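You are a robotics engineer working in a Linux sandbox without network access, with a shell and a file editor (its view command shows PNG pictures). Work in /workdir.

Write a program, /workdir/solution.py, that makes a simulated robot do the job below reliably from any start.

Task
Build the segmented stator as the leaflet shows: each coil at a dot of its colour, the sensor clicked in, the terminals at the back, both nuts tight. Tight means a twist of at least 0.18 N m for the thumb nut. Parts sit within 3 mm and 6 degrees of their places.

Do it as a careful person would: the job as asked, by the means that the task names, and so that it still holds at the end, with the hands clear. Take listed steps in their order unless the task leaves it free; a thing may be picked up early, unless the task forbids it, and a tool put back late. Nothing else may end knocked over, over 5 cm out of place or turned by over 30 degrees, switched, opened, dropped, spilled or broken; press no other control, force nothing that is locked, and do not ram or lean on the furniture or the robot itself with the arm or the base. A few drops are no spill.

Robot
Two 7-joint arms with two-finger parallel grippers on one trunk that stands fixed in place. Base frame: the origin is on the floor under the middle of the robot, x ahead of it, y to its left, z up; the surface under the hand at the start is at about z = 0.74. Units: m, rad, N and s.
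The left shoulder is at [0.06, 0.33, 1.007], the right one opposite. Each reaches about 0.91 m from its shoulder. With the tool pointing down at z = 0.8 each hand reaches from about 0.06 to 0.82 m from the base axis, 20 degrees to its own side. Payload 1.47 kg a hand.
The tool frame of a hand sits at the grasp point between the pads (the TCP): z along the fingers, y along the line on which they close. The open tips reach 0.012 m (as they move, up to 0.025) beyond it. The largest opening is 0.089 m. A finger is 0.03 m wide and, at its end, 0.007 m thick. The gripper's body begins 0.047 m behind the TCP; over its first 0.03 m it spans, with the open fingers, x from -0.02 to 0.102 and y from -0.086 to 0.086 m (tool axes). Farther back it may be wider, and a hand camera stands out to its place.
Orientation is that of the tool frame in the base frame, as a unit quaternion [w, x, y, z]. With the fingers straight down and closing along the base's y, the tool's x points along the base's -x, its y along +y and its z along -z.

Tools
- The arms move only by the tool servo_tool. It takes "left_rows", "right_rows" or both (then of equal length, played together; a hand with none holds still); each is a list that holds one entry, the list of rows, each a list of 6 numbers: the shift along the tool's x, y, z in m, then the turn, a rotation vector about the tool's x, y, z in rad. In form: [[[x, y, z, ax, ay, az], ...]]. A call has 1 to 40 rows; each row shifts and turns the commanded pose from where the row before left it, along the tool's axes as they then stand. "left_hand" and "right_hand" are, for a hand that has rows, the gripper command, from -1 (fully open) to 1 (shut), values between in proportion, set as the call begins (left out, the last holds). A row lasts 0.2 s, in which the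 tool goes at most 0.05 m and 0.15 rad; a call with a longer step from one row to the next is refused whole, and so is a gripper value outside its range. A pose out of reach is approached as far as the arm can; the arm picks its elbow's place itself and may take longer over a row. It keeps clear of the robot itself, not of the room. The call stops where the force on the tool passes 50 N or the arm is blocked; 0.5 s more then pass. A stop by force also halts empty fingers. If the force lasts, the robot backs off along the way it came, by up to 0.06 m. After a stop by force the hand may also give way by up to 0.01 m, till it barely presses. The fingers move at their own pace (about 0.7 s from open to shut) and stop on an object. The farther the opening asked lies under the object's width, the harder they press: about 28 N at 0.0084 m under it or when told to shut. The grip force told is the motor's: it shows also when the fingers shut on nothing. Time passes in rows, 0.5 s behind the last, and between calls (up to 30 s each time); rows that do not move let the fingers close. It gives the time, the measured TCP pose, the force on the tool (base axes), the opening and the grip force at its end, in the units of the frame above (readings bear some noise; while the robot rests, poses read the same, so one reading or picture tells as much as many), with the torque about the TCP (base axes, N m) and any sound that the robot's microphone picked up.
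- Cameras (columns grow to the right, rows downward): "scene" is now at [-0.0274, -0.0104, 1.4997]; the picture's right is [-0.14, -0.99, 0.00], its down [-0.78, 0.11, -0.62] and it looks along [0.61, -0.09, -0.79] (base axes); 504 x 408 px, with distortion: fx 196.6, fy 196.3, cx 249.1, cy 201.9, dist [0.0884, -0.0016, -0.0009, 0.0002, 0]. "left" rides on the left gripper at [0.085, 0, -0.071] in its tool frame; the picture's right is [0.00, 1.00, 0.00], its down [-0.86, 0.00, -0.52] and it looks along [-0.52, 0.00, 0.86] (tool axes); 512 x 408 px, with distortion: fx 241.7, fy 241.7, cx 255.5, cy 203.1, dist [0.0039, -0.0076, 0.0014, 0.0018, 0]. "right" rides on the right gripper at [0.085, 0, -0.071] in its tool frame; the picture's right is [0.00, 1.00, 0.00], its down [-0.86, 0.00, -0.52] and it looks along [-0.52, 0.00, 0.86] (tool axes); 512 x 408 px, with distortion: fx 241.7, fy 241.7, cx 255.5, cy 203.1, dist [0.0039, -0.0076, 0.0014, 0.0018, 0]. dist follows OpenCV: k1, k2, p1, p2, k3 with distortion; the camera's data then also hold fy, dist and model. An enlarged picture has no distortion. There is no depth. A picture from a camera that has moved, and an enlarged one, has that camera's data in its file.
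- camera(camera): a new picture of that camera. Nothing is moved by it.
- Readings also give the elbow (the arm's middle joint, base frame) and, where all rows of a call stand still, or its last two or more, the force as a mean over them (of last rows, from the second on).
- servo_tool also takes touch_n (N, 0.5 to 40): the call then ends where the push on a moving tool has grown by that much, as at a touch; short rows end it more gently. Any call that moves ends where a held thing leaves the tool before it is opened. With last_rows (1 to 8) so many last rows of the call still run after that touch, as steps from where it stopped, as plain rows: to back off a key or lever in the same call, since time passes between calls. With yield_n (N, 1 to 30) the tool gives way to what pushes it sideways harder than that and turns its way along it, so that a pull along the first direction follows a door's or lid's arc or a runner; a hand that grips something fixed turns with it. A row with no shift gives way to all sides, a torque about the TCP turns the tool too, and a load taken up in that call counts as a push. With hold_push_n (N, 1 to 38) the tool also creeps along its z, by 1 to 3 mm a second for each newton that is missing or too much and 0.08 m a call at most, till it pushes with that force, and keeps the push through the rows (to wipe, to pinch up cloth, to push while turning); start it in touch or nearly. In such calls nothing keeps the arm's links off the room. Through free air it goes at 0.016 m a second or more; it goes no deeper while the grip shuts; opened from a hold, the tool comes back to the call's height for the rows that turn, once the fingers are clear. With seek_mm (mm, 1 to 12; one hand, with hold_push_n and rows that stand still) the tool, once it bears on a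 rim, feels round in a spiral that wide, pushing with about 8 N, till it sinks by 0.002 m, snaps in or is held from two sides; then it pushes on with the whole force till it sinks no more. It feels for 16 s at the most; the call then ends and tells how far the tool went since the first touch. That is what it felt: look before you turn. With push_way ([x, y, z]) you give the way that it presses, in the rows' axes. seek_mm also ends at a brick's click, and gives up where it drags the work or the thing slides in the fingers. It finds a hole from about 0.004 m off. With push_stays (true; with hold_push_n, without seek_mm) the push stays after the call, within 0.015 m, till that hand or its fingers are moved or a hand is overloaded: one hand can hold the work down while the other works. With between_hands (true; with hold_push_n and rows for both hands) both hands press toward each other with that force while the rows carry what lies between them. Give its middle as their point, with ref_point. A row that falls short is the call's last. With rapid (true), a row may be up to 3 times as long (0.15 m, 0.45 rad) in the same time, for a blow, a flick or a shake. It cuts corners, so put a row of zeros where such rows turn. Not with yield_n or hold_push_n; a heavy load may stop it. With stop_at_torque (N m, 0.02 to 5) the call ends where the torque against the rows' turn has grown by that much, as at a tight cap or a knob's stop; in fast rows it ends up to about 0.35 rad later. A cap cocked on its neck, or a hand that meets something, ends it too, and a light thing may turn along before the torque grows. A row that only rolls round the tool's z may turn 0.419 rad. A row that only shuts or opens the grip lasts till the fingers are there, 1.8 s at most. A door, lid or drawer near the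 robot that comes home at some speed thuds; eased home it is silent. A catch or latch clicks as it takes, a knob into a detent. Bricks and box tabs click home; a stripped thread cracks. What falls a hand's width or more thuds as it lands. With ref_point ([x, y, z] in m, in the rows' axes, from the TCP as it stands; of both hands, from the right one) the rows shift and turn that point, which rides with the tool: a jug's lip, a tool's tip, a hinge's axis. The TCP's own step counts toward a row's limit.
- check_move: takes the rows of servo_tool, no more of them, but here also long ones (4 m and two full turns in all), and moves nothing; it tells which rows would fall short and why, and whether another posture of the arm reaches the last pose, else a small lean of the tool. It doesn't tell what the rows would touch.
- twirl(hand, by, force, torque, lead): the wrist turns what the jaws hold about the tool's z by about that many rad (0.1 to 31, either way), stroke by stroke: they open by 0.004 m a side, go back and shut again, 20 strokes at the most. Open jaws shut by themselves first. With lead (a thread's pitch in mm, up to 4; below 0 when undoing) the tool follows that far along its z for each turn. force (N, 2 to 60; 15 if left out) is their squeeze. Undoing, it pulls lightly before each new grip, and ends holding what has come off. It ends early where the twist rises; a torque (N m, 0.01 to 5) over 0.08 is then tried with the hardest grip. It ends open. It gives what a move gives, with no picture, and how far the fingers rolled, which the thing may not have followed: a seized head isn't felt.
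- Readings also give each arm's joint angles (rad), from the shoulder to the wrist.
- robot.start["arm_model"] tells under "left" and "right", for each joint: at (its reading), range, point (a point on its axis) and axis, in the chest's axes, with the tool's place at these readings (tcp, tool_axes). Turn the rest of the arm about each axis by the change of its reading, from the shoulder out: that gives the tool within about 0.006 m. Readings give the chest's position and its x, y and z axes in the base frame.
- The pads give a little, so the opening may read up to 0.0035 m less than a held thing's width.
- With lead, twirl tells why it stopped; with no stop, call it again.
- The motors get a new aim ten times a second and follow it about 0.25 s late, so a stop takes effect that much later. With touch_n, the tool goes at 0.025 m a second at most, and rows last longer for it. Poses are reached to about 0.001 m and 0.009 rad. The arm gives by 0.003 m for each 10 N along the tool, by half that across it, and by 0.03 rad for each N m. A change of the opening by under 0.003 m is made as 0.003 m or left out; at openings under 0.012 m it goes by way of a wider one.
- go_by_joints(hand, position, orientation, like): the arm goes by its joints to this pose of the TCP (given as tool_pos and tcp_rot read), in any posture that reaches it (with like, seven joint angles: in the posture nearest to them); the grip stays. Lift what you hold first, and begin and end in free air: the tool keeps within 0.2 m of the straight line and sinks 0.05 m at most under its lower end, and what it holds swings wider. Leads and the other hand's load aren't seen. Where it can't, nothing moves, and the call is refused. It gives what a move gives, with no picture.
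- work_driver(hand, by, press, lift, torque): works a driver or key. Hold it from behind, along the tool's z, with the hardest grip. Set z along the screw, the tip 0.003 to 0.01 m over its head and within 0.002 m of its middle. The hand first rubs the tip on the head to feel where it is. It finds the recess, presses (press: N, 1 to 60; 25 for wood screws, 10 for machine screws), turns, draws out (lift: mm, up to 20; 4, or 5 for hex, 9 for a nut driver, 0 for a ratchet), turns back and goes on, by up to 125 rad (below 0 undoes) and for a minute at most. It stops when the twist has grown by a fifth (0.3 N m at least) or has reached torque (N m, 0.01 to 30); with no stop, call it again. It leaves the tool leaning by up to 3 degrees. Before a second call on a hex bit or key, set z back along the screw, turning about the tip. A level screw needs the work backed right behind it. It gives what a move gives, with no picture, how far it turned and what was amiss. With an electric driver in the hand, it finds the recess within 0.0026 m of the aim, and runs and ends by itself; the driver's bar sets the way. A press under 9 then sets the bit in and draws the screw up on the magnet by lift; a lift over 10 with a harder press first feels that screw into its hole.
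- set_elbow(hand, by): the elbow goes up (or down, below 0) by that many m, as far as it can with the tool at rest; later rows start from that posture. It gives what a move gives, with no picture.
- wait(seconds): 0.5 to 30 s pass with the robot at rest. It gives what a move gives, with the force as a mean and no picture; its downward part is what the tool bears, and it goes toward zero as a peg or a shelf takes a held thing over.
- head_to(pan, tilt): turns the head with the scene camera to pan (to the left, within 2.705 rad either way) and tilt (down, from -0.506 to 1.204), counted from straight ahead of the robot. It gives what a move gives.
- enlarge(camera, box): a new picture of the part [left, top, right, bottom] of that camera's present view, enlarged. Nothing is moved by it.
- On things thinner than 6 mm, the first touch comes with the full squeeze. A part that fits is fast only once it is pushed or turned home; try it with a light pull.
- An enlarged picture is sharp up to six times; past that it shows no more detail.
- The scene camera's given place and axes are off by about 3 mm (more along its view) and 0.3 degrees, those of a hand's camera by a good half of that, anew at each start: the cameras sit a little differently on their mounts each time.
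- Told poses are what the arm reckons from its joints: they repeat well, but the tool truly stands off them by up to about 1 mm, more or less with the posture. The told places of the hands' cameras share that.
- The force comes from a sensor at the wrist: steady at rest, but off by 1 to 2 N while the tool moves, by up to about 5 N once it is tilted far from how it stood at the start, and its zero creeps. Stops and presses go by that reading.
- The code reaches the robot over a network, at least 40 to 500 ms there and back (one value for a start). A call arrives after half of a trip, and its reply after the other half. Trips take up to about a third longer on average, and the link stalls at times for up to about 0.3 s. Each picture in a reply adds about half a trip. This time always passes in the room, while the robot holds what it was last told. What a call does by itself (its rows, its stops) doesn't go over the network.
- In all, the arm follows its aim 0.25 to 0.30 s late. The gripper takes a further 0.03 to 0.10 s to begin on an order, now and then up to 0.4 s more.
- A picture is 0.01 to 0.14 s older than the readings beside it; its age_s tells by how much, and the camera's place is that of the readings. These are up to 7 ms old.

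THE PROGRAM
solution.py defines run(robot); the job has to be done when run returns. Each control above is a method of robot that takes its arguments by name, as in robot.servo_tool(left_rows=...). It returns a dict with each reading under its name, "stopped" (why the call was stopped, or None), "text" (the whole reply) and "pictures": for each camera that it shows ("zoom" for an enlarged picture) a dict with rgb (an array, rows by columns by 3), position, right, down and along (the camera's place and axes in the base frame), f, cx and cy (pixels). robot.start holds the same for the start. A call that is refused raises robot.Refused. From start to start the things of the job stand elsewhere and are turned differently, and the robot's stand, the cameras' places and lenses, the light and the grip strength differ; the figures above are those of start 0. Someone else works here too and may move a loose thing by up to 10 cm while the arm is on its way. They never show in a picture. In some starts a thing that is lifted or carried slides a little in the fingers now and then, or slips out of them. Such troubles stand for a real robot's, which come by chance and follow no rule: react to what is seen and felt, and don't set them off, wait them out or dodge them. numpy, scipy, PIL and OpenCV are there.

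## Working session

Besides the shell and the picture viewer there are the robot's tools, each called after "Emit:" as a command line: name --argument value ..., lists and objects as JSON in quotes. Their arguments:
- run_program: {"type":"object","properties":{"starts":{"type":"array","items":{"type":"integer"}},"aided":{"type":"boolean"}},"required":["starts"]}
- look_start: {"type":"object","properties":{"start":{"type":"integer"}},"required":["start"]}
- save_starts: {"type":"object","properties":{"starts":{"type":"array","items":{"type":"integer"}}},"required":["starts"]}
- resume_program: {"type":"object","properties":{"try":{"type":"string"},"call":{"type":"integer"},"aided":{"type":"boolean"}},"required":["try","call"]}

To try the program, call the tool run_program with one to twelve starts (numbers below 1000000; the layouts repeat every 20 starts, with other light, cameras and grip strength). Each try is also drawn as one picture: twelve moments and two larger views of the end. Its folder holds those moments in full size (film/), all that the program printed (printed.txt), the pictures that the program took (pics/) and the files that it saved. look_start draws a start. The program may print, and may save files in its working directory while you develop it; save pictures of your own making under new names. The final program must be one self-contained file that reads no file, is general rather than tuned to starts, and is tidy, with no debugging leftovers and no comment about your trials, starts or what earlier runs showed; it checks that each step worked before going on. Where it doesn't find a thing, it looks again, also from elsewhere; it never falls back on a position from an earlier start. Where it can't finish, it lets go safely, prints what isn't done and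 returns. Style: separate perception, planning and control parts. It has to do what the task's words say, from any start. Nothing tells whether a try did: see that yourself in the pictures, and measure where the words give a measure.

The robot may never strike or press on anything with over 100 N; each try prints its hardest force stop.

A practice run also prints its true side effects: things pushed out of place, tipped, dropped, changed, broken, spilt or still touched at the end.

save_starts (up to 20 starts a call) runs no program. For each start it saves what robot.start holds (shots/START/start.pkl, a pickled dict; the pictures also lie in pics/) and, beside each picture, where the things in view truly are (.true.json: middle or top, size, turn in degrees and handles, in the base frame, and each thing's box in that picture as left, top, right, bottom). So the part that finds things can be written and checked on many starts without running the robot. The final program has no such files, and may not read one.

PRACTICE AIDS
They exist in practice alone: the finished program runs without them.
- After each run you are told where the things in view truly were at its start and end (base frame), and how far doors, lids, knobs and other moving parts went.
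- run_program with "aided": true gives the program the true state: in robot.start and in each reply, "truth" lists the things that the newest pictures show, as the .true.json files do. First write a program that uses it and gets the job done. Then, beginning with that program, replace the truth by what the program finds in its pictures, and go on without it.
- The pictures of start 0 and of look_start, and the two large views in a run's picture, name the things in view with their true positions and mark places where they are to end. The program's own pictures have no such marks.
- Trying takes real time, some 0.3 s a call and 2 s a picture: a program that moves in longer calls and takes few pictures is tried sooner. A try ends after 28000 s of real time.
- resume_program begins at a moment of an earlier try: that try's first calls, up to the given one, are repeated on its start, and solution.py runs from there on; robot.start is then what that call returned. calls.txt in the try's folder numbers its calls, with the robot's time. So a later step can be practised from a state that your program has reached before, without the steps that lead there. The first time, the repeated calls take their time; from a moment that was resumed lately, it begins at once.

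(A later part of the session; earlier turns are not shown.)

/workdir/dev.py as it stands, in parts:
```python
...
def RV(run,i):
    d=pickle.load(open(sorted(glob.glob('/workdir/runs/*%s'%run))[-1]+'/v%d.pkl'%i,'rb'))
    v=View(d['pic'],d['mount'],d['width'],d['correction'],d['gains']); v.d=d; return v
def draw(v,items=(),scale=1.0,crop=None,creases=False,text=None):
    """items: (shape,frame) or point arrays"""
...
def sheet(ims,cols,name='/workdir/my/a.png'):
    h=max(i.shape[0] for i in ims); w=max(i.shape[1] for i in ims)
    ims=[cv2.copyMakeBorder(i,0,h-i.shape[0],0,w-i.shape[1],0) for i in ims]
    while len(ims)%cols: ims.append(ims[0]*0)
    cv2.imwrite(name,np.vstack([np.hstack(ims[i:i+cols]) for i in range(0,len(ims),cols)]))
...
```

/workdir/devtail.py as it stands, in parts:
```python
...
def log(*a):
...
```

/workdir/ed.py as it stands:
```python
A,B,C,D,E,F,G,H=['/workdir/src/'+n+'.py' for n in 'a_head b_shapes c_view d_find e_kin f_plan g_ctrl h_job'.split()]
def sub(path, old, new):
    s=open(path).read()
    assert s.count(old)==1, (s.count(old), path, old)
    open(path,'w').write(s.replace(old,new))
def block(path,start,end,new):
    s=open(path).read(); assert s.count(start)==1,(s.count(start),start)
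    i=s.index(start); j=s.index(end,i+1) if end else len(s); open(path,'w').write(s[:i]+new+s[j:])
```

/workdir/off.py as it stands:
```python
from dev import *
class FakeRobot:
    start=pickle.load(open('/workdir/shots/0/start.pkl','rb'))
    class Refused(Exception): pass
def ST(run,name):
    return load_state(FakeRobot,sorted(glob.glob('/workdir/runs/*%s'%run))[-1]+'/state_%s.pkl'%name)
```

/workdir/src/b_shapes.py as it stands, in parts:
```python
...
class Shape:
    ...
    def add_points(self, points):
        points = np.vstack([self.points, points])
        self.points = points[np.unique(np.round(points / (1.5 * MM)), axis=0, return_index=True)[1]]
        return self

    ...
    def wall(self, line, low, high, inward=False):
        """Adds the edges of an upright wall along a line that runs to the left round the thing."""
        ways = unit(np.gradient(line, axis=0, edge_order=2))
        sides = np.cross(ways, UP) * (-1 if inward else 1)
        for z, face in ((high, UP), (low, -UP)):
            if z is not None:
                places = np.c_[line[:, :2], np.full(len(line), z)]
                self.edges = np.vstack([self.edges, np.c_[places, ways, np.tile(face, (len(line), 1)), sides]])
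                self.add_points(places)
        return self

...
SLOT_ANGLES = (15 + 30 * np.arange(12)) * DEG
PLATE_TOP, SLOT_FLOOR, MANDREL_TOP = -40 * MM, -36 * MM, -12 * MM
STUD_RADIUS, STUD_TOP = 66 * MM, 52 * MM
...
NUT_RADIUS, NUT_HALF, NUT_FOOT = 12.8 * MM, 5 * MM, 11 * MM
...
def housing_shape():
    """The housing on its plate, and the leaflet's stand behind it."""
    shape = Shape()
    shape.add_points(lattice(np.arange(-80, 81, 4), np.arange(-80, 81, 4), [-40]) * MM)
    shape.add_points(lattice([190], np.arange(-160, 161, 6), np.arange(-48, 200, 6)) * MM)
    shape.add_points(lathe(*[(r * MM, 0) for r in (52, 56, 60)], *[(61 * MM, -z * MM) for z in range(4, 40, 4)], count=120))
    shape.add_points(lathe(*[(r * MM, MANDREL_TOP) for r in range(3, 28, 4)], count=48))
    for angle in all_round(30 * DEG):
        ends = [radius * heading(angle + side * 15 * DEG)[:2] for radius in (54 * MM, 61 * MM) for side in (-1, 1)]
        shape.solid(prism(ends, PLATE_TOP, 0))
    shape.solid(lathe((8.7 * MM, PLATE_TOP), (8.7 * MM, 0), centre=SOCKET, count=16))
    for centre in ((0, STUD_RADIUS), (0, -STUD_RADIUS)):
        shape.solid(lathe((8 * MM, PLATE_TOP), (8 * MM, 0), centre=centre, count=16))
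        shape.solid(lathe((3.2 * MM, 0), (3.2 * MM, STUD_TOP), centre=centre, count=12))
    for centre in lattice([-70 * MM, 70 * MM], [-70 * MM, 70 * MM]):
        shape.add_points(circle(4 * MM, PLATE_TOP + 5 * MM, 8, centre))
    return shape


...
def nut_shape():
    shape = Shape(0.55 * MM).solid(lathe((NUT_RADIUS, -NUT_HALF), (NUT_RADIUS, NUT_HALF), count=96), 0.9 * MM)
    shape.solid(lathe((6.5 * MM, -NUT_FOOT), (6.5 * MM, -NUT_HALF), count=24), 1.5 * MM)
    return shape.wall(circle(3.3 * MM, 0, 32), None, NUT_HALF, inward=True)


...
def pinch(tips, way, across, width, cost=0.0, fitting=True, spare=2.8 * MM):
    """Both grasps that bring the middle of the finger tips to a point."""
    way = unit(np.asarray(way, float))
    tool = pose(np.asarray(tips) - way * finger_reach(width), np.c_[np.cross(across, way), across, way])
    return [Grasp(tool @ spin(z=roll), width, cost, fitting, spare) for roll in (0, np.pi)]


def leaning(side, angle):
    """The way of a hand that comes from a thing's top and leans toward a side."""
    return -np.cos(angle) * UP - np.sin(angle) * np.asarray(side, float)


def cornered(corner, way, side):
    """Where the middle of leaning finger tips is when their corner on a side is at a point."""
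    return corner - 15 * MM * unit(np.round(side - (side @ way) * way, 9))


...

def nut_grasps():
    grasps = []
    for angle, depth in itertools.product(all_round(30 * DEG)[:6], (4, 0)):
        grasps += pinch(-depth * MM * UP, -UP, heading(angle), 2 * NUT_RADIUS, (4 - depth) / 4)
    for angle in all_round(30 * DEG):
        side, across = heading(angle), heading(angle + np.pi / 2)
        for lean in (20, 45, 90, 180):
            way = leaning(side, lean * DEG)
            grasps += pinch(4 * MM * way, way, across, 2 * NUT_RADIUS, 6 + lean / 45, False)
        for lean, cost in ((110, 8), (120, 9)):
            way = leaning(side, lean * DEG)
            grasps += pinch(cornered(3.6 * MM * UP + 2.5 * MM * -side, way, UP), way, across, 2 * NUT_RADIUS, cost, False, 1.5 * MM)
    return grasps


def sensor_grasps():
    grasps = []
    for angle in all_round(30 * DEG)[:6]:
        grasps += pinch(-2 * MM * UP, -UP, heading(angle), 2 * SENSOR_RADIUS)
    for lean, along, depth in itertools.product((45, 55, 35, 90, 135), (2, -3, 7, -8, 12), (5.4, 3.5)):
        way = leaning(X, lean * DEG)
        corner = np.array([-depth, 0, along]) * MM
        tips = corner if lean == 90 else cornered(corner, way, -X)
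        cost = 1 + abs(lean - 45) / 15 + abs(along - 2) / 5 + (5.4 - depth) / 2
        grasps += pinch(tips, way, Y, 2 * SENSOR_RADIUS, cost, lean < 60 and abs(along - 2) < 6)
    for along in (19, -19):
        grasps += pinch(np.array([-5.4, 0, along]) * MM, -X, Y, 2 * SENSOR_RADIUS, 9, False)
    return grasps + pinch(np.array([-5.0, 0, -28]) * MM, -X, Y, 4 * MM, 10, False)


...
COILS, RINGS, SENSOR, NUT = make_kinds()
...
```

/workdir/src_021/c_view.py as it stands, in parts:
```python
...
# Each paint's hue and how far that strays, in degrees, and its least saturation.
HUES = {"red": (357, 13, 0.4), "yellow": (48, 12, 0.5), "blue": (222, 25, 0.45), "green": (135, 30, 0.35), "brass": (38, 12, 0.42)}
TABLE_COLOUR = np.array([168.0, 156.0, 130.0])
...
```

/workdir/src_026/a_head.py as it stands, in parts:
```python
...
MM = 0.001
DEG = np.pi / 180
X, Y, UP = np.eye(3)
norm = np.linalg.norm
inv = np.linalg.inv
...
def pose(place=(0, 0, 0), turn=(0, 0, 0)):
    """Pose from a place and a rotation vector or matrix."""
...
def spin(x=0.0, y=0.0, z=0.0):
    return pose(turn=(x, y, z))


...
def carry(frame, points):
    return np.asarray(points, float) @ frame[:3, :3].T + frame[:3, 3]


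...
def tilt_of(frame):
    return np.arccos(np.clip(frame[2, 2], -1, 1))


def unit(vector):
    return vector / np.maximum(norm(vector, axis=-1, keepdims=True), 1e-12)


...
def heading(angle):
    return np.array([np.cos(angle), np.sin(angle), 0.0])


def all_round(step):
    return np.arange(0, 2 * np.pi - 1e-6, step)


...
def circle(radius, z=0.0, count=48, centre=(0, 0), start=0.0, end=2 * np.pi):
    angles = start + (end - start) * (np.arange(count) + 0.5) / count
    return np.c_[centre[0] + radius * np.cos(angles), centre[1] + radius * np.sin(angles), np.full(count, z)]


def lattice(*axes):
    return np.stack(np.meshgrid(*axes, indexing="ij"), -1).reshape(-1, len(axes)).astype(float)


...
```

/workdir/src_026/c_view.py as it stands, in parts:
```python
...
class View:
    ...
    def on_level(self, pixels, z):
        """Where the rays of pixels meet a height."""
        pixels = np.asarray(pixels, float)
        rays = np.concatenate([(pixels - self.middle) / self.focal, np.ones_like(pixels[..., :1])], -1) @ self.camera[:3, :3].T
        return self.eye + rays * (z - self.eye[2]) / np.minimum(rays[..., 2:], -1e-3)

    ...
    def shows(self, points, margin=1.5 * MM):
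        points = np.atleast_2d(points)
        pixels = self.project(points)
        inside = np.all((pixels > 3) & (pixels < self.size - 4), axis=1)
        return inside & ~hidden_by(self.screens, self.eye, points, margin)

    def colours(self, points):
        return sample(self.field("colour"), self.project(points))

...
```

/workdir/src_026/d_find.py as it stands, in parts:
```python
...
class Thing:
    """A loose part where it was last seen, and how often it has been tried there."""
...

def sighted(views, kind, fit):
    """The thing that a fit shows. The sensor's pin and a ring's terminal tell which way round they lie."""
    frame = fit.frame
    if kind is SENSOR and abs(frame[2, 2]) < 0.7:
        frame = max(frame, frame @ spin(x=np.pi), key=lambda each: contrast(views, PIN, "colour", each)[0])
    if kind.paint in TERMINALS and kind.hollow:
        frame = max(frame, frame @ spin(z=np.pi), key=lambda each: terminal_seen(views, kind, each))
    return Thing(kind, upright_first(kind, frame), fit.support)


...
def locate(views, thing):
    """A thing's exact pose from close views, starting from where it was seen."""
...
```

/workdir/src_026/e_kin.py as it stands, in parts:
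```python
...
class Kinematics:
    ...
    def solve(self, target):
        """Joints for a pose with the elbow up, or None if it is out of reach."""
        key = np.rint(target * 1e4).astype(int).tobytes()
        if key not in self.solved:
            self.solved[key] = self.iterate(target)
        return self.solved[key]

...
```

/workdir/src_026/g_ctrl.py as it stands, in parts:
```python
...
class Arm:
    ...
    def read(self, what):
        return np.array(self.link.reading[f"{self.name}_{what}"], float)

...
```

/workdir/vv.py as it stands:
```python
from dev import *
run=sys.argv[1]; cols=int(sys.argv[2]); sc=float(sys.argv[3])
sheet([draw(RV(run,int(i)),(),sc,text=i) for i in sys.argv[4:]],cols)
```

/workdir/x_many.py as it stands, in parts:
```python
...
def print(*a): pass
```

View /workdir/my/a.png

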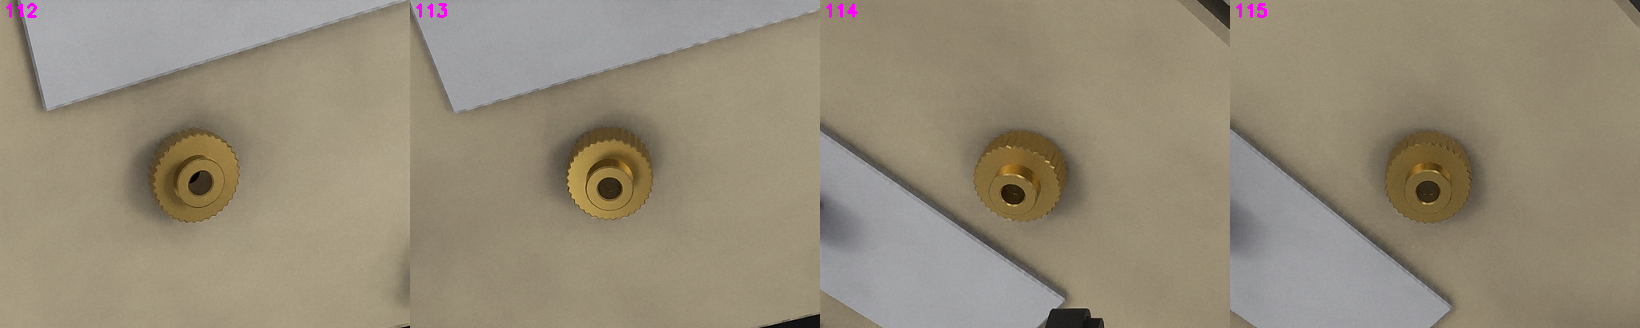

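```bash
cd /workdir && cat src/c_view.py
```

```text
# =============================================================================
# Perception: pictures, and the poses of things in them
# =============================================================================

# Weights of red, green and blue that make each paint stand out from the bench.
PAINTS = {"red": (1.0, -1.8, 0.8), "yellow": (-0.2, 1.0, -1.0), "blue": (-1.0, 0.0, 1.0),
          "green": (-1.0, 1.1, -0.1), "brass": (1.3, 0.0, -1.7), "black": (-0.4, -0.4, -0.4)}
# Each paint's hue and how far that strays, in degrees, and its least saturation.
HUES = {"red": (357, 13, 0.4), "yellow": (48, 12, 0.5), "blue": (222, 25, 0.45), "green": (135, 30, 0.35), "brass": (38, 12, 0.42),
        "copper": (22, 12, 0.4)}
TABLE_COLOUR = np.array([168.0, 156.0, 130.0])


def painted(rgb, paint):
    """Which of some colours are a paint."""
    hue, saturation, value = np.moveaxis(cv2.cvtColor(np.atleast_3d(np.float32(rgb)), cv2.COLOR_RGB2HSV), -1, 0)
    if paint == "black":
        return (value < 95) & (saturation < 0.35)
    if paint == "grey":
        return (value >= 95) & (saturation < 0.16)
    middle, spread, palest = HUES[paint]
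    return (np.abs(wrap((hue - middle) * DEG)) < spread * DEG) & (saturation > palest) & (value > 40)


def hidden_by(solids, eye, points, margin=0.0):
    """Which points have a solid, grown by a margin, between them and the eye."""
    hidden = np.zeros(len(points), bool)
    rays = eye - points
    for planes in solids:
        heights = points @ planes[:, :3].T + planes[:, 3] - margin
        slopes = rays @ planes[:, :3].T
        crossings = -heights / np.where(np.abs(slopes) < 1e-12, 1e-12, slopes)
        enter = np.where(slopes < 0, crossings, 0).max(axis=1)
        leave = np.where(slopes >= 0, crossings, 1).min(axis=1)
        hidden |= (enter < leave) & (leave > 0)
    return hidden


def sample(image, pixels):
    """An image's values at pixels, which OpenCV wants in rows of a limited length."""
    count = pixels.size // 2
    rows = np.zeros((count // 256 + 1, 256, 2), np.float32)
    rows.reshape(-1, 2)[:count] = pixels.reshape(-1, 2)
    values = cv2.remap(image, rows, None, cv2.INTER_LINEAR, borderMode=cv2.BORDER_REPLICATE)
    return values.reshape((-1,) + image.shape[2:])[:count].reshape(pixels.shape[:-1] + image.shape[2:])


@dataclass
class Map:
    """A picture laid onto a plane: colours, places and which cells are seen. Rows run along the plane's x."""
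    rgb: np.ndarray
    places: np.ndarray
    seen: np.ndarray
    step: float

    def peaks(self, score, least, spacing):
        """The places and scores of a score's summits, the highest first."""
        score = np.where(self.seen, score, 0)
        summits = (score > least) & (score == ndimage.maximum_filter(score, int(spacing / self.step)))
        order = np.argsort(-score[summits])
        return list(zip(self.places[summits][order], score[summits][order]))

    def filtered(self, image, points, weights=1.0):
        """For each cell, the weighted mean of an image at points around it."""
        cells = np.round(points[:, :2] / self.step).astype(int)
        reach = np.abs(cells).max()
        kernel = np.zeros((2 * reach + 1, 2 * reach + 1), np.float32)
        np.add.at(kernel, tuple((cells + reach).T), weights / len(points))
        return cv2.filter2D(np.float32(image * self.seen), -1, kernel, borderType=cv2.BORDER_CONSTANT)


class View:
    """An enlarged picture of a hand's camera. `screens` are the solids that hide a part of it, the hand's at first."""

    def __init__(self, picture, mount, width, correction=np.eye(4), gains=1.0):
        self.raw = np.asarray(picture["rgb"], np.float32)
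        self.focal = picture["f"]
        self.middle = np.array([picture["cx"], picture["cy"]])
        self.size = np.array(self.raw.shape[1::-1])
        self.told = camera_pose(picture)
        self.tool = self.told @ inv(mount)
        self.screens = [planes @ inv(self.tool) for planes in hand_shape(round(width, 4)).solids[:-2]]
        self.correct(correction, gains)

    def correct(self, correction, gains):
        self.rgb = (self.raw * gains).astype(np.float32)
        self.camera = self.told @ correction
        self.eye = self.camera[:3, 3]
        self.fields = {}

    def project(self, points, camera=None):
        camera = self.camera if camera is None else camera
        local = (points - camera[:3, 3]) @ camera[:3, :3]
        return self.middle + self.focal * local[..., :2] / np.maximum(local[..., 2:], 0.005)

    def on_level(self, pixels, z):
        """Where the rays of pixels meet a height."""
        pixels = np.asarray(pixels, float)
        rays = np.concatenate([(pixels - self.middle) / self.focal, np.ones_like(pixels[..., :1])], -1) @ self.camera[:3, :3].T
        return self.eye + rays * (z - self.eye[2]) / np.minimum(rays[..., 2:], -1e-3)

    def pixel_size(self, point):
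        return (point - self.eye) @ self.camera[:3, 2] / self.focal

    def shows(self, points, margin=1.5 * MM):
        points = np.atleast_2d(points)
        pixels = self.project(points)
        inside = np.all((pixels > 3) & (pixels < self.size - 4), axis=1)
        return inside & ~hidden_by(self.screens, self.eye, points, margin)

    def colours(self, points):
        return sample(self.field("colour"), self.project(points))

    def field(self, paint):
        """The picture as the strength of a paint, or in colour for a thing without one."""
        if paint not in self.fields:
            image = self.rgb @ np.float32(PAINTS[paint]) if paint in PAINTS else self.rgb
            self.fields[paint] = cv2.GaussianBlur(image, (0, 0), 0.8)
        return self.fields[paint]

    def mask(self, paint):
        """The picture as 1 where it shows a paint, and as a little under 0 elsewhere."""
        if ("mask", paint) not in self.fields:
            self.fields["mask", paint] = np.where(painted(self.field("colour"), paint), 1.0, -0.6).astype(np.float32)
        return self.fields["mask", paint]

    def ahead(self, z):
        """The level pose at a height that the view is aimed at."""
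        return level(self.on_level(self.middle, z))

    def map(self, plane, half=0.39, step=1.5 * MM):
        span = np.arange(-round(half / step), round(half / step) + 1) * step
        places = carry(plane, lattice(span, span, [0])).reshape(len(span), len(span), 3)
        coarse = places[::4, ::4]
        seen = self.shows(coarse.reshape(-1, 3), 3 * MM).reshape(coarse.shape[:2])
        seen = ndimage.binary_erosion(seen, border_value=1).repeat(4, 0).repeat(4, 1)[:len(span), :len(span)]
        return Map(self.colours(places), places, seen, step)


def camera_pose(picture):
    axes = np.array([picture["right"], picture["down"], picture["along"]], float).T
    return pose(picture["position"], Rotation.from_matrix(axes).as_matrix())


def outline(view, shape, frame, creases=False):
    """The edge points of a thing at a pose that a view shows.

    Gives their places in the thing's frame, their pixels and the picture's
    way out of the thing at each.
    """
    eye = carry(inv(frame), view.eye)
    edges = shape.edges
    facing = np.einsum("nij,nj->ni", edges[:, 6:].reshape(-1, 2, 3), eye - edges[:, :3]) > 0
    keep = facing[:, 0] != facing[:, 1]
    if creases:
        keep |= facing[:, 0] & (np.sum(edges[:, 6:9] * edges[:, 9:], axis=1) < 0.5)
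    edges = edges[keep & (norm(np.cross(edges[:, 3:6], unit(eye - edges[:, :3])), axis=1) > 0.3)]
    out = unit(edges[:, 6:9] + edges[:, 9:])
    places = carry(frame, edges[:, :3])
    seen = ~hidden_by(shape.solids, eye, edges[:, :3] + 0.3 * MM * out) & view.shows(places, 1.0 * MM)
    edges, out, places = edges[seen], out[seen], places[seen]
    pixels = view.project(places)
    ways = unit(view.project(carry(frame, edges[:, :3] + 0.1 * MM * edges[:, 3:6])) - pixels)
    across = ways[:, ::-1] * (1, -1)
    outward = view.project(carry(frame, edges[:, :3] + 0.1 * MM * out)) - pixels
    across *= np.where(np.sum(across * outward, axis=1) < 0, -1, 1)[:, None]
    return edges[:, :3], pixels, across


def find_edges(view, paint, pixels, across, reach):
    """For each edge point, how far out the likeliest edge lies (pixels) and how sharp it is."""
    offsets = np.arange(-np.ceil(reach) - 2, np.ceil(reach) + 2.1, 0.5)
    along = across[:, ::-1] * (1, -1)
    lines = pixels[:, None] + across[:, None] * offsets[None, :, None]
    image = view.field(paint)
    profile = sum(sample(image, lines + side * along[:, None]) for side in (-1.5, 0, 1.5)) / 3
    drop = profile[:, :-4] - profile[:, 4:]
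    drop = drop if paint in PAINTS else norm(drop, axis=-1)
    offsets = offsets[2:-2]
    peak = (drop[:, 1:-1] >= drop[:, :-2]) & (drop[:, 1:-1] > drop[:, 2:])
    liking = np.sqrt(np.maximum(drop[:, 1:-1], 0)) * peak * np.exp(-0.5 * (offsets[1:-1] / (0.6 * reach)) ** 2)
    best, rows = liking.argmax(axis=1) + 1, np.arange(len(drop))
    before, at, after = drop[rows, best - 1], drop[rows, best], drop[rows, best + 1]
    between = np.clip(0.5 * (before - after) / np.minimum(before - 2 * at + after, -1e-6), -0.5, 0.5)
    return offsets[best] + 0.5 * between, np.where(liking.max(axis=1) > 0, at, 0)


@dataclass
class Fit:
    """A pose, and the share of the outline that the pictures bear out."""
    frame: np.ndarray
    support: float = 0.0


def refine(views, shape, paint, frame, slack, reach=3 * MM):
    """Draws a pose onto the edges in the views.

    `slack` is how far the pose may be off: along the base's three axes, then
    round them. All views but the last may slip a little, as the arm's reckoning does.
    """
    start, faint = frame, 5.0
    slack = np.r_[slack, np.full(2 * len(views) - 2, 0.3 * MM), 1e-6, 1e-6]
    slips = np.zeros((len(views), 2))
    fit = Fit(frame)
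    for narrowing in (1.0, 1.0, 0.7, 0.5, 0.35, 0.25, 0.15, 0.1, 0.1):
        jacobians, gaps, weights, agreeing = [], [], [], []
        for number, view in enumerate(views):
            places, pixels, across = outline(view, shape, frame, paint not in PAINTS)
            if len(places) < 8:
                continue
            size = view.pixel_size(frame[:3, 3])
            span = max(2.5, narrowing * reach / size, 2 * shape.roughness / size)
            gap, sharpness = find_edges(view, paint, pixels + slips[number] / size, across, span)
            arms = places @ frame[:3, :3].T
            jacobian = np.zeros((len(places), len(slack)))
            for column, move in enumerate([*np.eye(3), *(np.cross(axis, arms) for axis in np.eye(3))]):
                jacobian[:, column] = np.sum((view.project(arms + frame[:3, 3] + 1e-5 * move) - pixels) * across, axis=1) / 1e-5
            jacobian[:, 6 + 2 * number:8 + 2 * number] = across / size
            jacobians.append(jacobian)
            gaps.append(gap)
            weights.append(np.clip((sharpness - faint) / (3 * faint), 0, 1) / (1 + (gap / (0.35 * span)) ** 2) ** 2)
            agreeing.append((sharpness > faint) & (np.abs(gap) < max(1.0, shape.roughness / size)))
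        if not gaps:
            return Fit(frame)
        jacobian, gap, weight = np.vstack(jacobians), np.concatenate(gaps), 0.3 * np.concatenate(weights)
        drift = np.r_[frame[:3, 3] - start[:3, 3], turn_of(frame @ inv(start)), slips.ravel()]
        step = np.linalg.solve(jacobian.T * weight @ jacobian + np.diag(slack ** -2.0),
                               jacobian.T @ (weight * gap) - drift / slack ** 2)
        frame = pose(frame[:3, 3] + step[:3], spin(*step[3:6])[:3, :3] @ frame[:3, :3])
        slips += step[6:].reshape(-1, 2)
        fit = Fit(frame, min(np.concatenate(agreeing).mean(), agreeing[-1].mean() + 0.1))
    return fit
```

```bash
cd /workdir && python vv.py 027_start111 4 0.8 85 86 87 88 130 131 132 133
```

```text
(no output)
```

View /workdir/my/a.png

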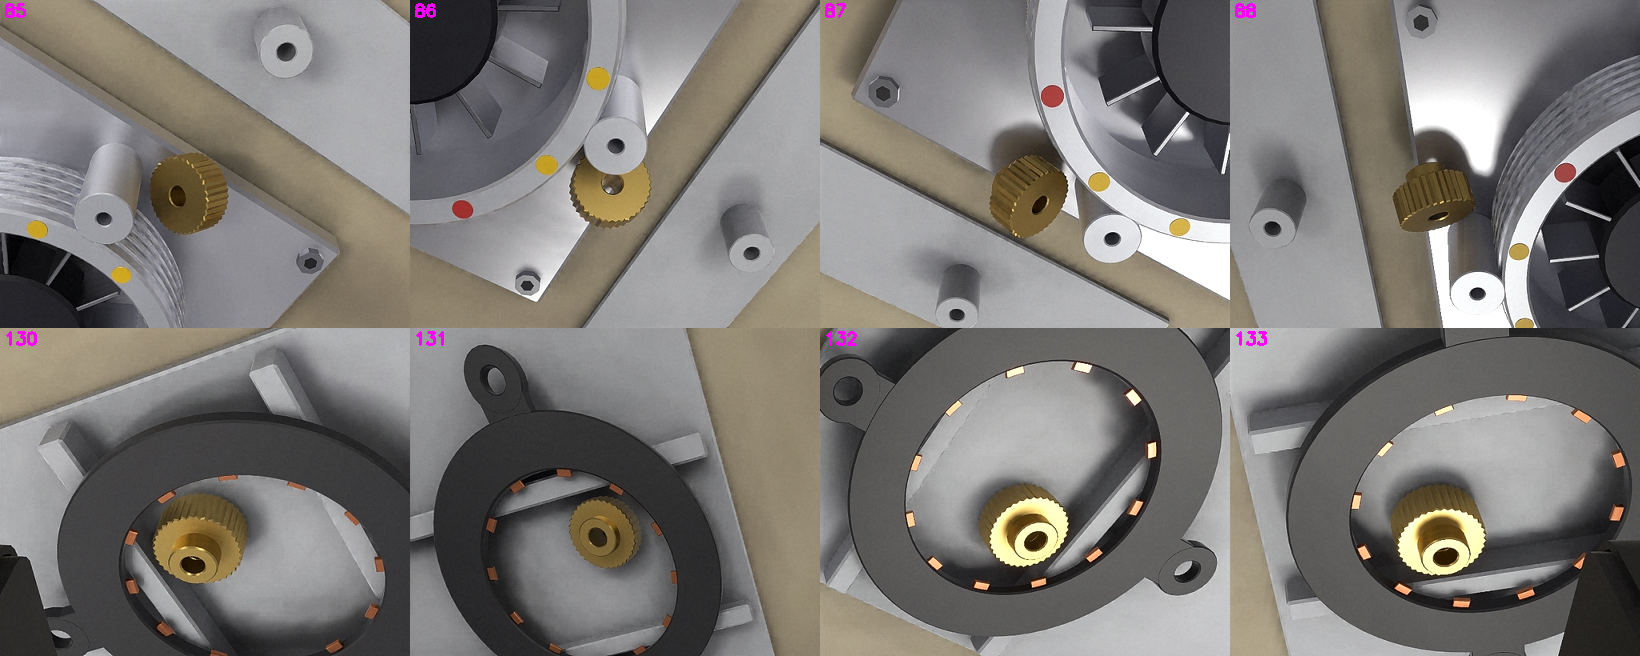

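View /workdir/start0/pics/000_scene.png

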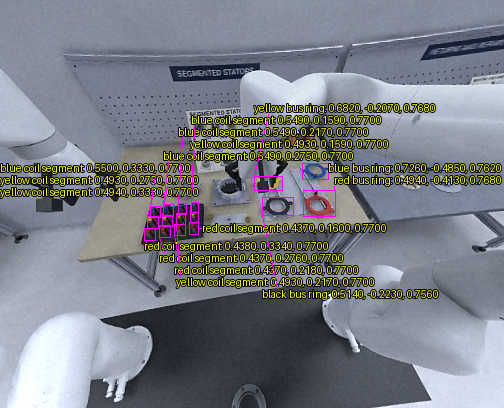

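```bash
cd /workdir && python - <<'EOF'
from off import *
b=ST('027_start111','t447'); H=b.bench.housing
ims=[]
for i in (85,86,87,88):
    v=RV('027_start111',i); H=v.d['housing']
    t=np.arange(-80,81,2)
    for z in (-40,-36):
        P=np.vstack([np.c_[t,t*0+s,t*0+z] for s in (-80,80)]+[np.c_[t*0+s,t,t*0+z] for s in (-80,80)]+[circle(4,z+4,12,c) for c in lattice([-70,70],[-70,70])])*MM
        ims.append(draw(v,[carry(H,P)],0.8,text='%d %d'%(i,z)))
sheet(ims[::2]+ims[1::2],4)
EOF
```

```text
(no output)
```

View /workdir/my/a.png

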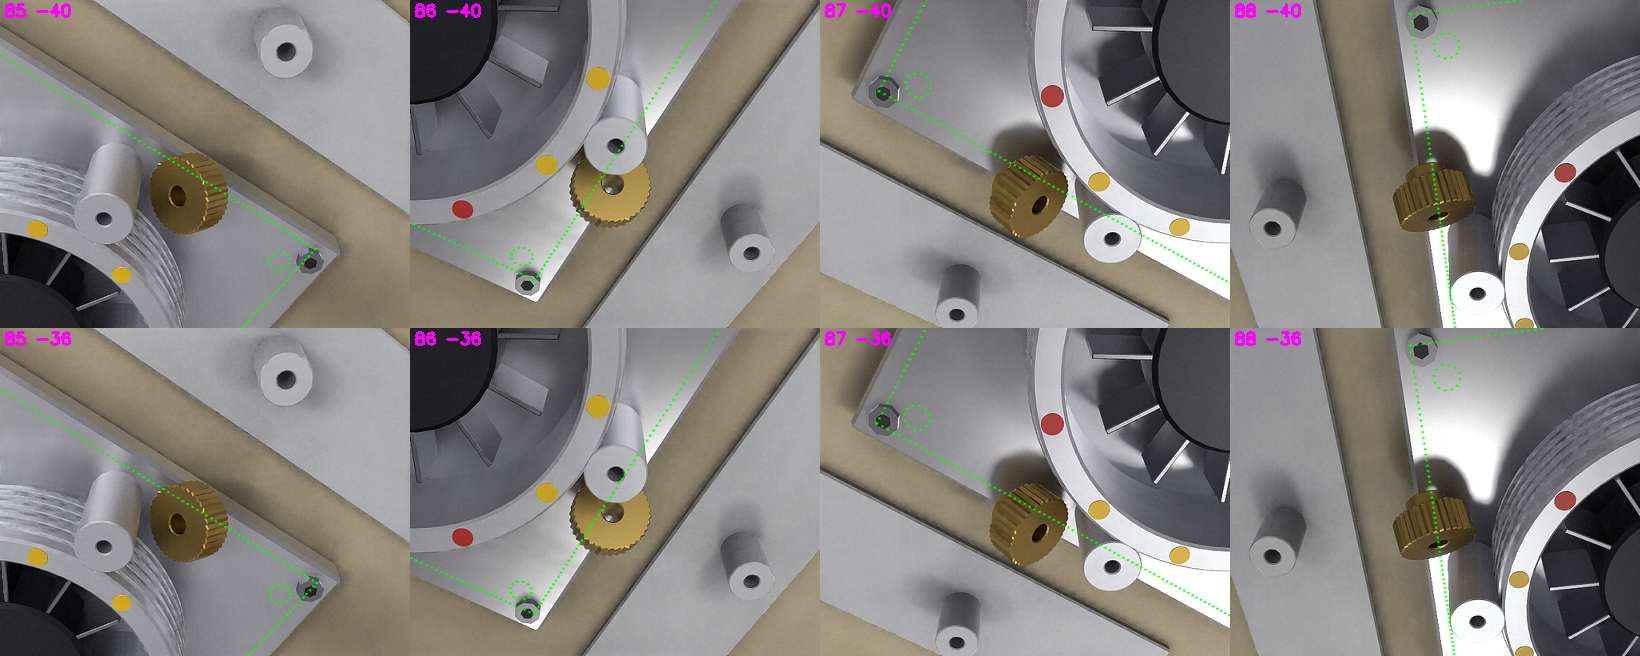

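```bash
cd /workdir && python - <<'EOF'
from off import *
def tri(obs):
    A=np.zeros((3,3)); r=np.zeros(3); L=[]
    for i,p in obs:
        v=RV('027_start111',i); H=v.d['housing']; d=unit(v.on_level((np.array(p)+.5)/0.8-.5,0.7)-v.eye); M=np.eye(3)-np.outer(d,d); A+=M; r+=M@v.eye; L.append((M,v.eye))
    x=np.linalg.solve(A,r); print(carry(inv(H),x)/MM,[round(norm(M@(x-e))/MM,2) for M,e in L])
tri([(85,(340,251)),(86,(129,301)),(87,(33,97))])
tri([(85,(311,262)),(86,(117,285)),(87,(63,92)),(88,(191,22))])
tri([(85,(286,51)),(86,(342,253)),(87,(137,314)),(88,(42,228))])
EOF
```

```text
[-85.4801  86.5051 -37.3007] [np.float64(0.42), np.float64(0.09), np.float64(0.45)]
[-76.9979  78.8451 -33.3488] [np.float64(0.43), np.float64(0.19), np.float64(0.3), np.float64(0.32)]
[-135.7824   19.246   -22.6247] [np.float64(0.23), np.float64(0.13), np.float64(0.25), np.float64(0.22)]
```

```bash
cd /workdir && python - <<'EOF'
from ed import *
sub(B,'PLATE_TOP, SLOT_FLOOR, MANDREL_TOP = -40 * MM,','PLATE_TOP, SLOT_FLOOR, MANDREL_TOP = -38 * MM,')
sub(B,'''    shape.add_points(lattice(np.arange(-80, 81, 4), np.arange(-80, 81, 4), [-40]) * MM)
''','''    shape.add_points(lattice(np.arange(-86, 87, 4) * MM, np.arange(-86, 87, 4) * MM, [PLATE_TOP]))
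''')
sub(B,'''    for centre in lattice([-70 * MM, 70 * MM], [-70 * MM, 70 * MM]):
        shape.add_points(circle(4 * MM, PLATE_TOP + 5 * MM, 8, centre))''','''    for centre in lattice([-78 * MM, 78 * MM], [-78 * MM, 78 * MM]):
        shape.add_points(circle(4.5 * MM, PLATE_TOP + 4 * MM, 8, centre))''')
sub(B,'shape.wall(circle(3.3 * MM, 0, 32), None, NUT_HALF, inward=True)','shape.wall(circle(3.3 * MM, 0, 32), -NUT_FOOT, NUT_HALF, inward=True)')
sub(B,'''        for z, face in ((high, UP), (low, -UP)):
            if z is not None:
                places = np.c_[line[:, :2], np.full(len(line), z)]
                self.edges = np.vstack([self.edges, np.c_[places, ways, np.tile(face, (len(line), 1)), sides]])
                self.add_points(places)
''','''        for z, face in ((high, UP), (low, -UP)):
            places = np.c_[line[:, :2], np.full(len(line), z)]
            self.edges = np.vstack([self.edges, np.c_[places, ways, np.tile(face, (len(line), 1)), sides]])
            self.add_points(places)
''')
block(B,'def nut_grasps():','def sensor_grasps','''def nut_grasps():
    """From the top to fit it, leaning to stand it up or turn it over, and off its middle or by its faces for want of room."""
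    grasps, width = [], 2 * NUT_RADIUS
    for angle, depth in itertools.product(all_round(30 * DEG)[:6], (4, 0)):
        grasps += pinch(-depth * MM * UP, -UP, heading(angle), width, (4 - depth) / 4)
    for angle in all_round(30 * DEG):
        side, across = heading(angle), heading(angle + np.pi / 2)
        for lean, aside in itertools.product((0, 20, 45, 90, 180), (0, 11)):
            way = leaning(side, lean * DEG)
            grasps += pinch(3 * MM * way + aside * MM * np.cross(way, across), way, across, width, 6 + lean / 60 + aside / 6, False)
        for lean, cost in ((110, 8), (120, 9)):
            way = leaning(side, lean * DEG)
            grasps += pinch(cornered((3.6 * UP - 2.5 * side) * MM, way, UP), way, across, width, cost, False, 1.5 * MM)
        grasps += pinch(7.5 * MM * side, -side, UP, 2 * NUT_HALF, 10, False, 1.5 * MM)
        grasps += pinch(-(NUT_HALF + MM) * UP + 10 * MM * side, UP, across, 13 * MM, 11, False, 1.5 * MM)
    return grasps


''')
sub(C,''', "brass": (38, 12, 0.42),
        "copper": (22, 12, 0.4)}''',''', "brass": (38, 12, 0.42)}''')
sub(D,'''def sighted(views, kind, fit):
    """The thing that a fit shows. The sensor's pin and a ring's terminal tell which way round they lie."""
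    frame = fit.frame
''','''def bore_seen(views, frame):
    """How much darker than the brass round it the views show the place where a nut has the mouth of its bore."""
    score = 0.0
    for view in views:
        facing = unit(carry(inv(frame), view.eye))[2]
        mouth, rim = (carry(frame, circle(radius, NUT_HALF if facing > 0 else -NUT_FOOT, 16)) for radius in (2.2 * MM, 4.6 * MM))
        if view.shows(rim).all():
            score += abs(facing) * np.log((view.colours(rim).mean() + 5) / (view.colours(mouth).mean() + 5))
    return score


def sighted(views, kind, fit):
    """The thing that a fit shows. The sensor's pin, a nut's bore and a ring's terminal tell which way round they lie."""
    frame = fit.frame
    if kind is NUT and abs(frame[2, 2]) > 0.5:
        frame = max(frame, frame @ spin(x=np.pi), key=lambda each: bore_seen(views, each))
''')
EOF
grep -n '"copper"' src/*.py; cat > t15.py <<'EOF'
from off import *
import re
# check the bore test on every inspection of a nut
for r in sorted(glob.glob('runs/02[4-7]*')):
    run=r.split('/')[1]
    for m in re.finditer(r'v(\d+)\] seen thumb nut <\[(.*?)\] y(\S+) t(\S+)> (\S+)',open(r+'/log.txt').read()):
        i=int(m[1]); p=np.array(eval(m[2]))*MM; t=float(m[4])
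        if 20<t<160: continue
        vs=[RV(run,i-1),RV(run,i)]
        f=pose(p,(np.pi*(t>90),0,0))
        fit=locate(vs,Thing(NUT,f,1)); f=fit.frame
        print(run,i,t,'->',round(tilt_of(f)/DEG),round(fit.support,2),'%.2f %.2f'%(bore_seen(vs,f),bore_seen(vs,f@spin(x=np.pi))))
EOF
python t15.py
```

```text
025_start201 95 0.5 -> 1 1.0 1.73 0.28
025_start201 100 0.3 -> 0 1.0 1.84 0.35
025_start206 112 0.3 -> 0 1.0 2.47 0.69
025_start206 117 2.0 -> 2 1.0 2.25 1.37
025_start208 87 0.6 -> 1 1.0 1.78 0.33
025_start208 92 0.8 -> 1 1.0 1.53 0.37
025_start208 94 0.8 -> 0 0.0 -0.00 -0.00
026_start300 91 1.5 -> 1 1.0 2.10 1.18
026_start300 97 3.4 -> 4 1.0 1.91 1.32
026_start303 84 0.9 -> 1 1.0 2.54 0.69
026_start303 89 0.9 -> 1 1.0 1.76 0.17
026_start304 104 1.6 -> 2 1.0 2.78 0.87
026_start304 109 1.6 -> 2 1.0 1.50 0.33
026_start305 91 0.2 -> 0 1.0 2.71 0.57
026_start305 101 0.5 -> 0 1.0 2.32 0.69
026_start305 122 178.0 -> 180 0.94 2.53 0.48
026_start307 119 1.2 -> 1 1.0 1.96 1.06
026_start307 125 1.4 -> 1 1.0 1.60 0.35
026_start310 114 0.3 -> 0 1.0 1.72 0.20
026_start310 120 0.7 -> 1 1.0 2.40 0.67
026_start312 87 17.4 -> 17 1.0 1.55 0.15
026_start312 93 1.4 -> 1 1.0 1.81 0.34
026_start314 97 1.3 -> 1 1.0 1.67 0.12
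026_start314 102 0.8 -> 1 1.0 3.04 0.43
026_start314 116 3.6 -> 4 0.97 2.26 1.53
027_start102 24 0.1 -> 0 1.0 2.12 0.37
027_start102 82 0.7 -> 1 1.0 3.28 2.07
027_start111 24 0.7 -> 1 1.0 1.86 0.22
027_start111 34 177.2 -> 179 0.96 2.72 0.02
027_start111 51 0.3 -> 0 1.0 2.12 0.24
027_start111 74 162.0 -> 32 0.75 1.31 0.17
027_start111 80 1.5 -> 2 1.0 2.67 1.40
027_start111 90 0.9 -> 1 0.99 2.53 0.40
027_start111 100 0.2 -> 0 1.0 2.22 0.30
027_start111 104 0.9 -> 1 0.97 1.83 0.93
027_start111 113 179.6 -> 180 0.92 1.82 0.40
027_start111 115 0.9 -> 1 0.93 0.10 1.62
027_start111 125 0.7 -> 1 1.0 1.50 0.24
```

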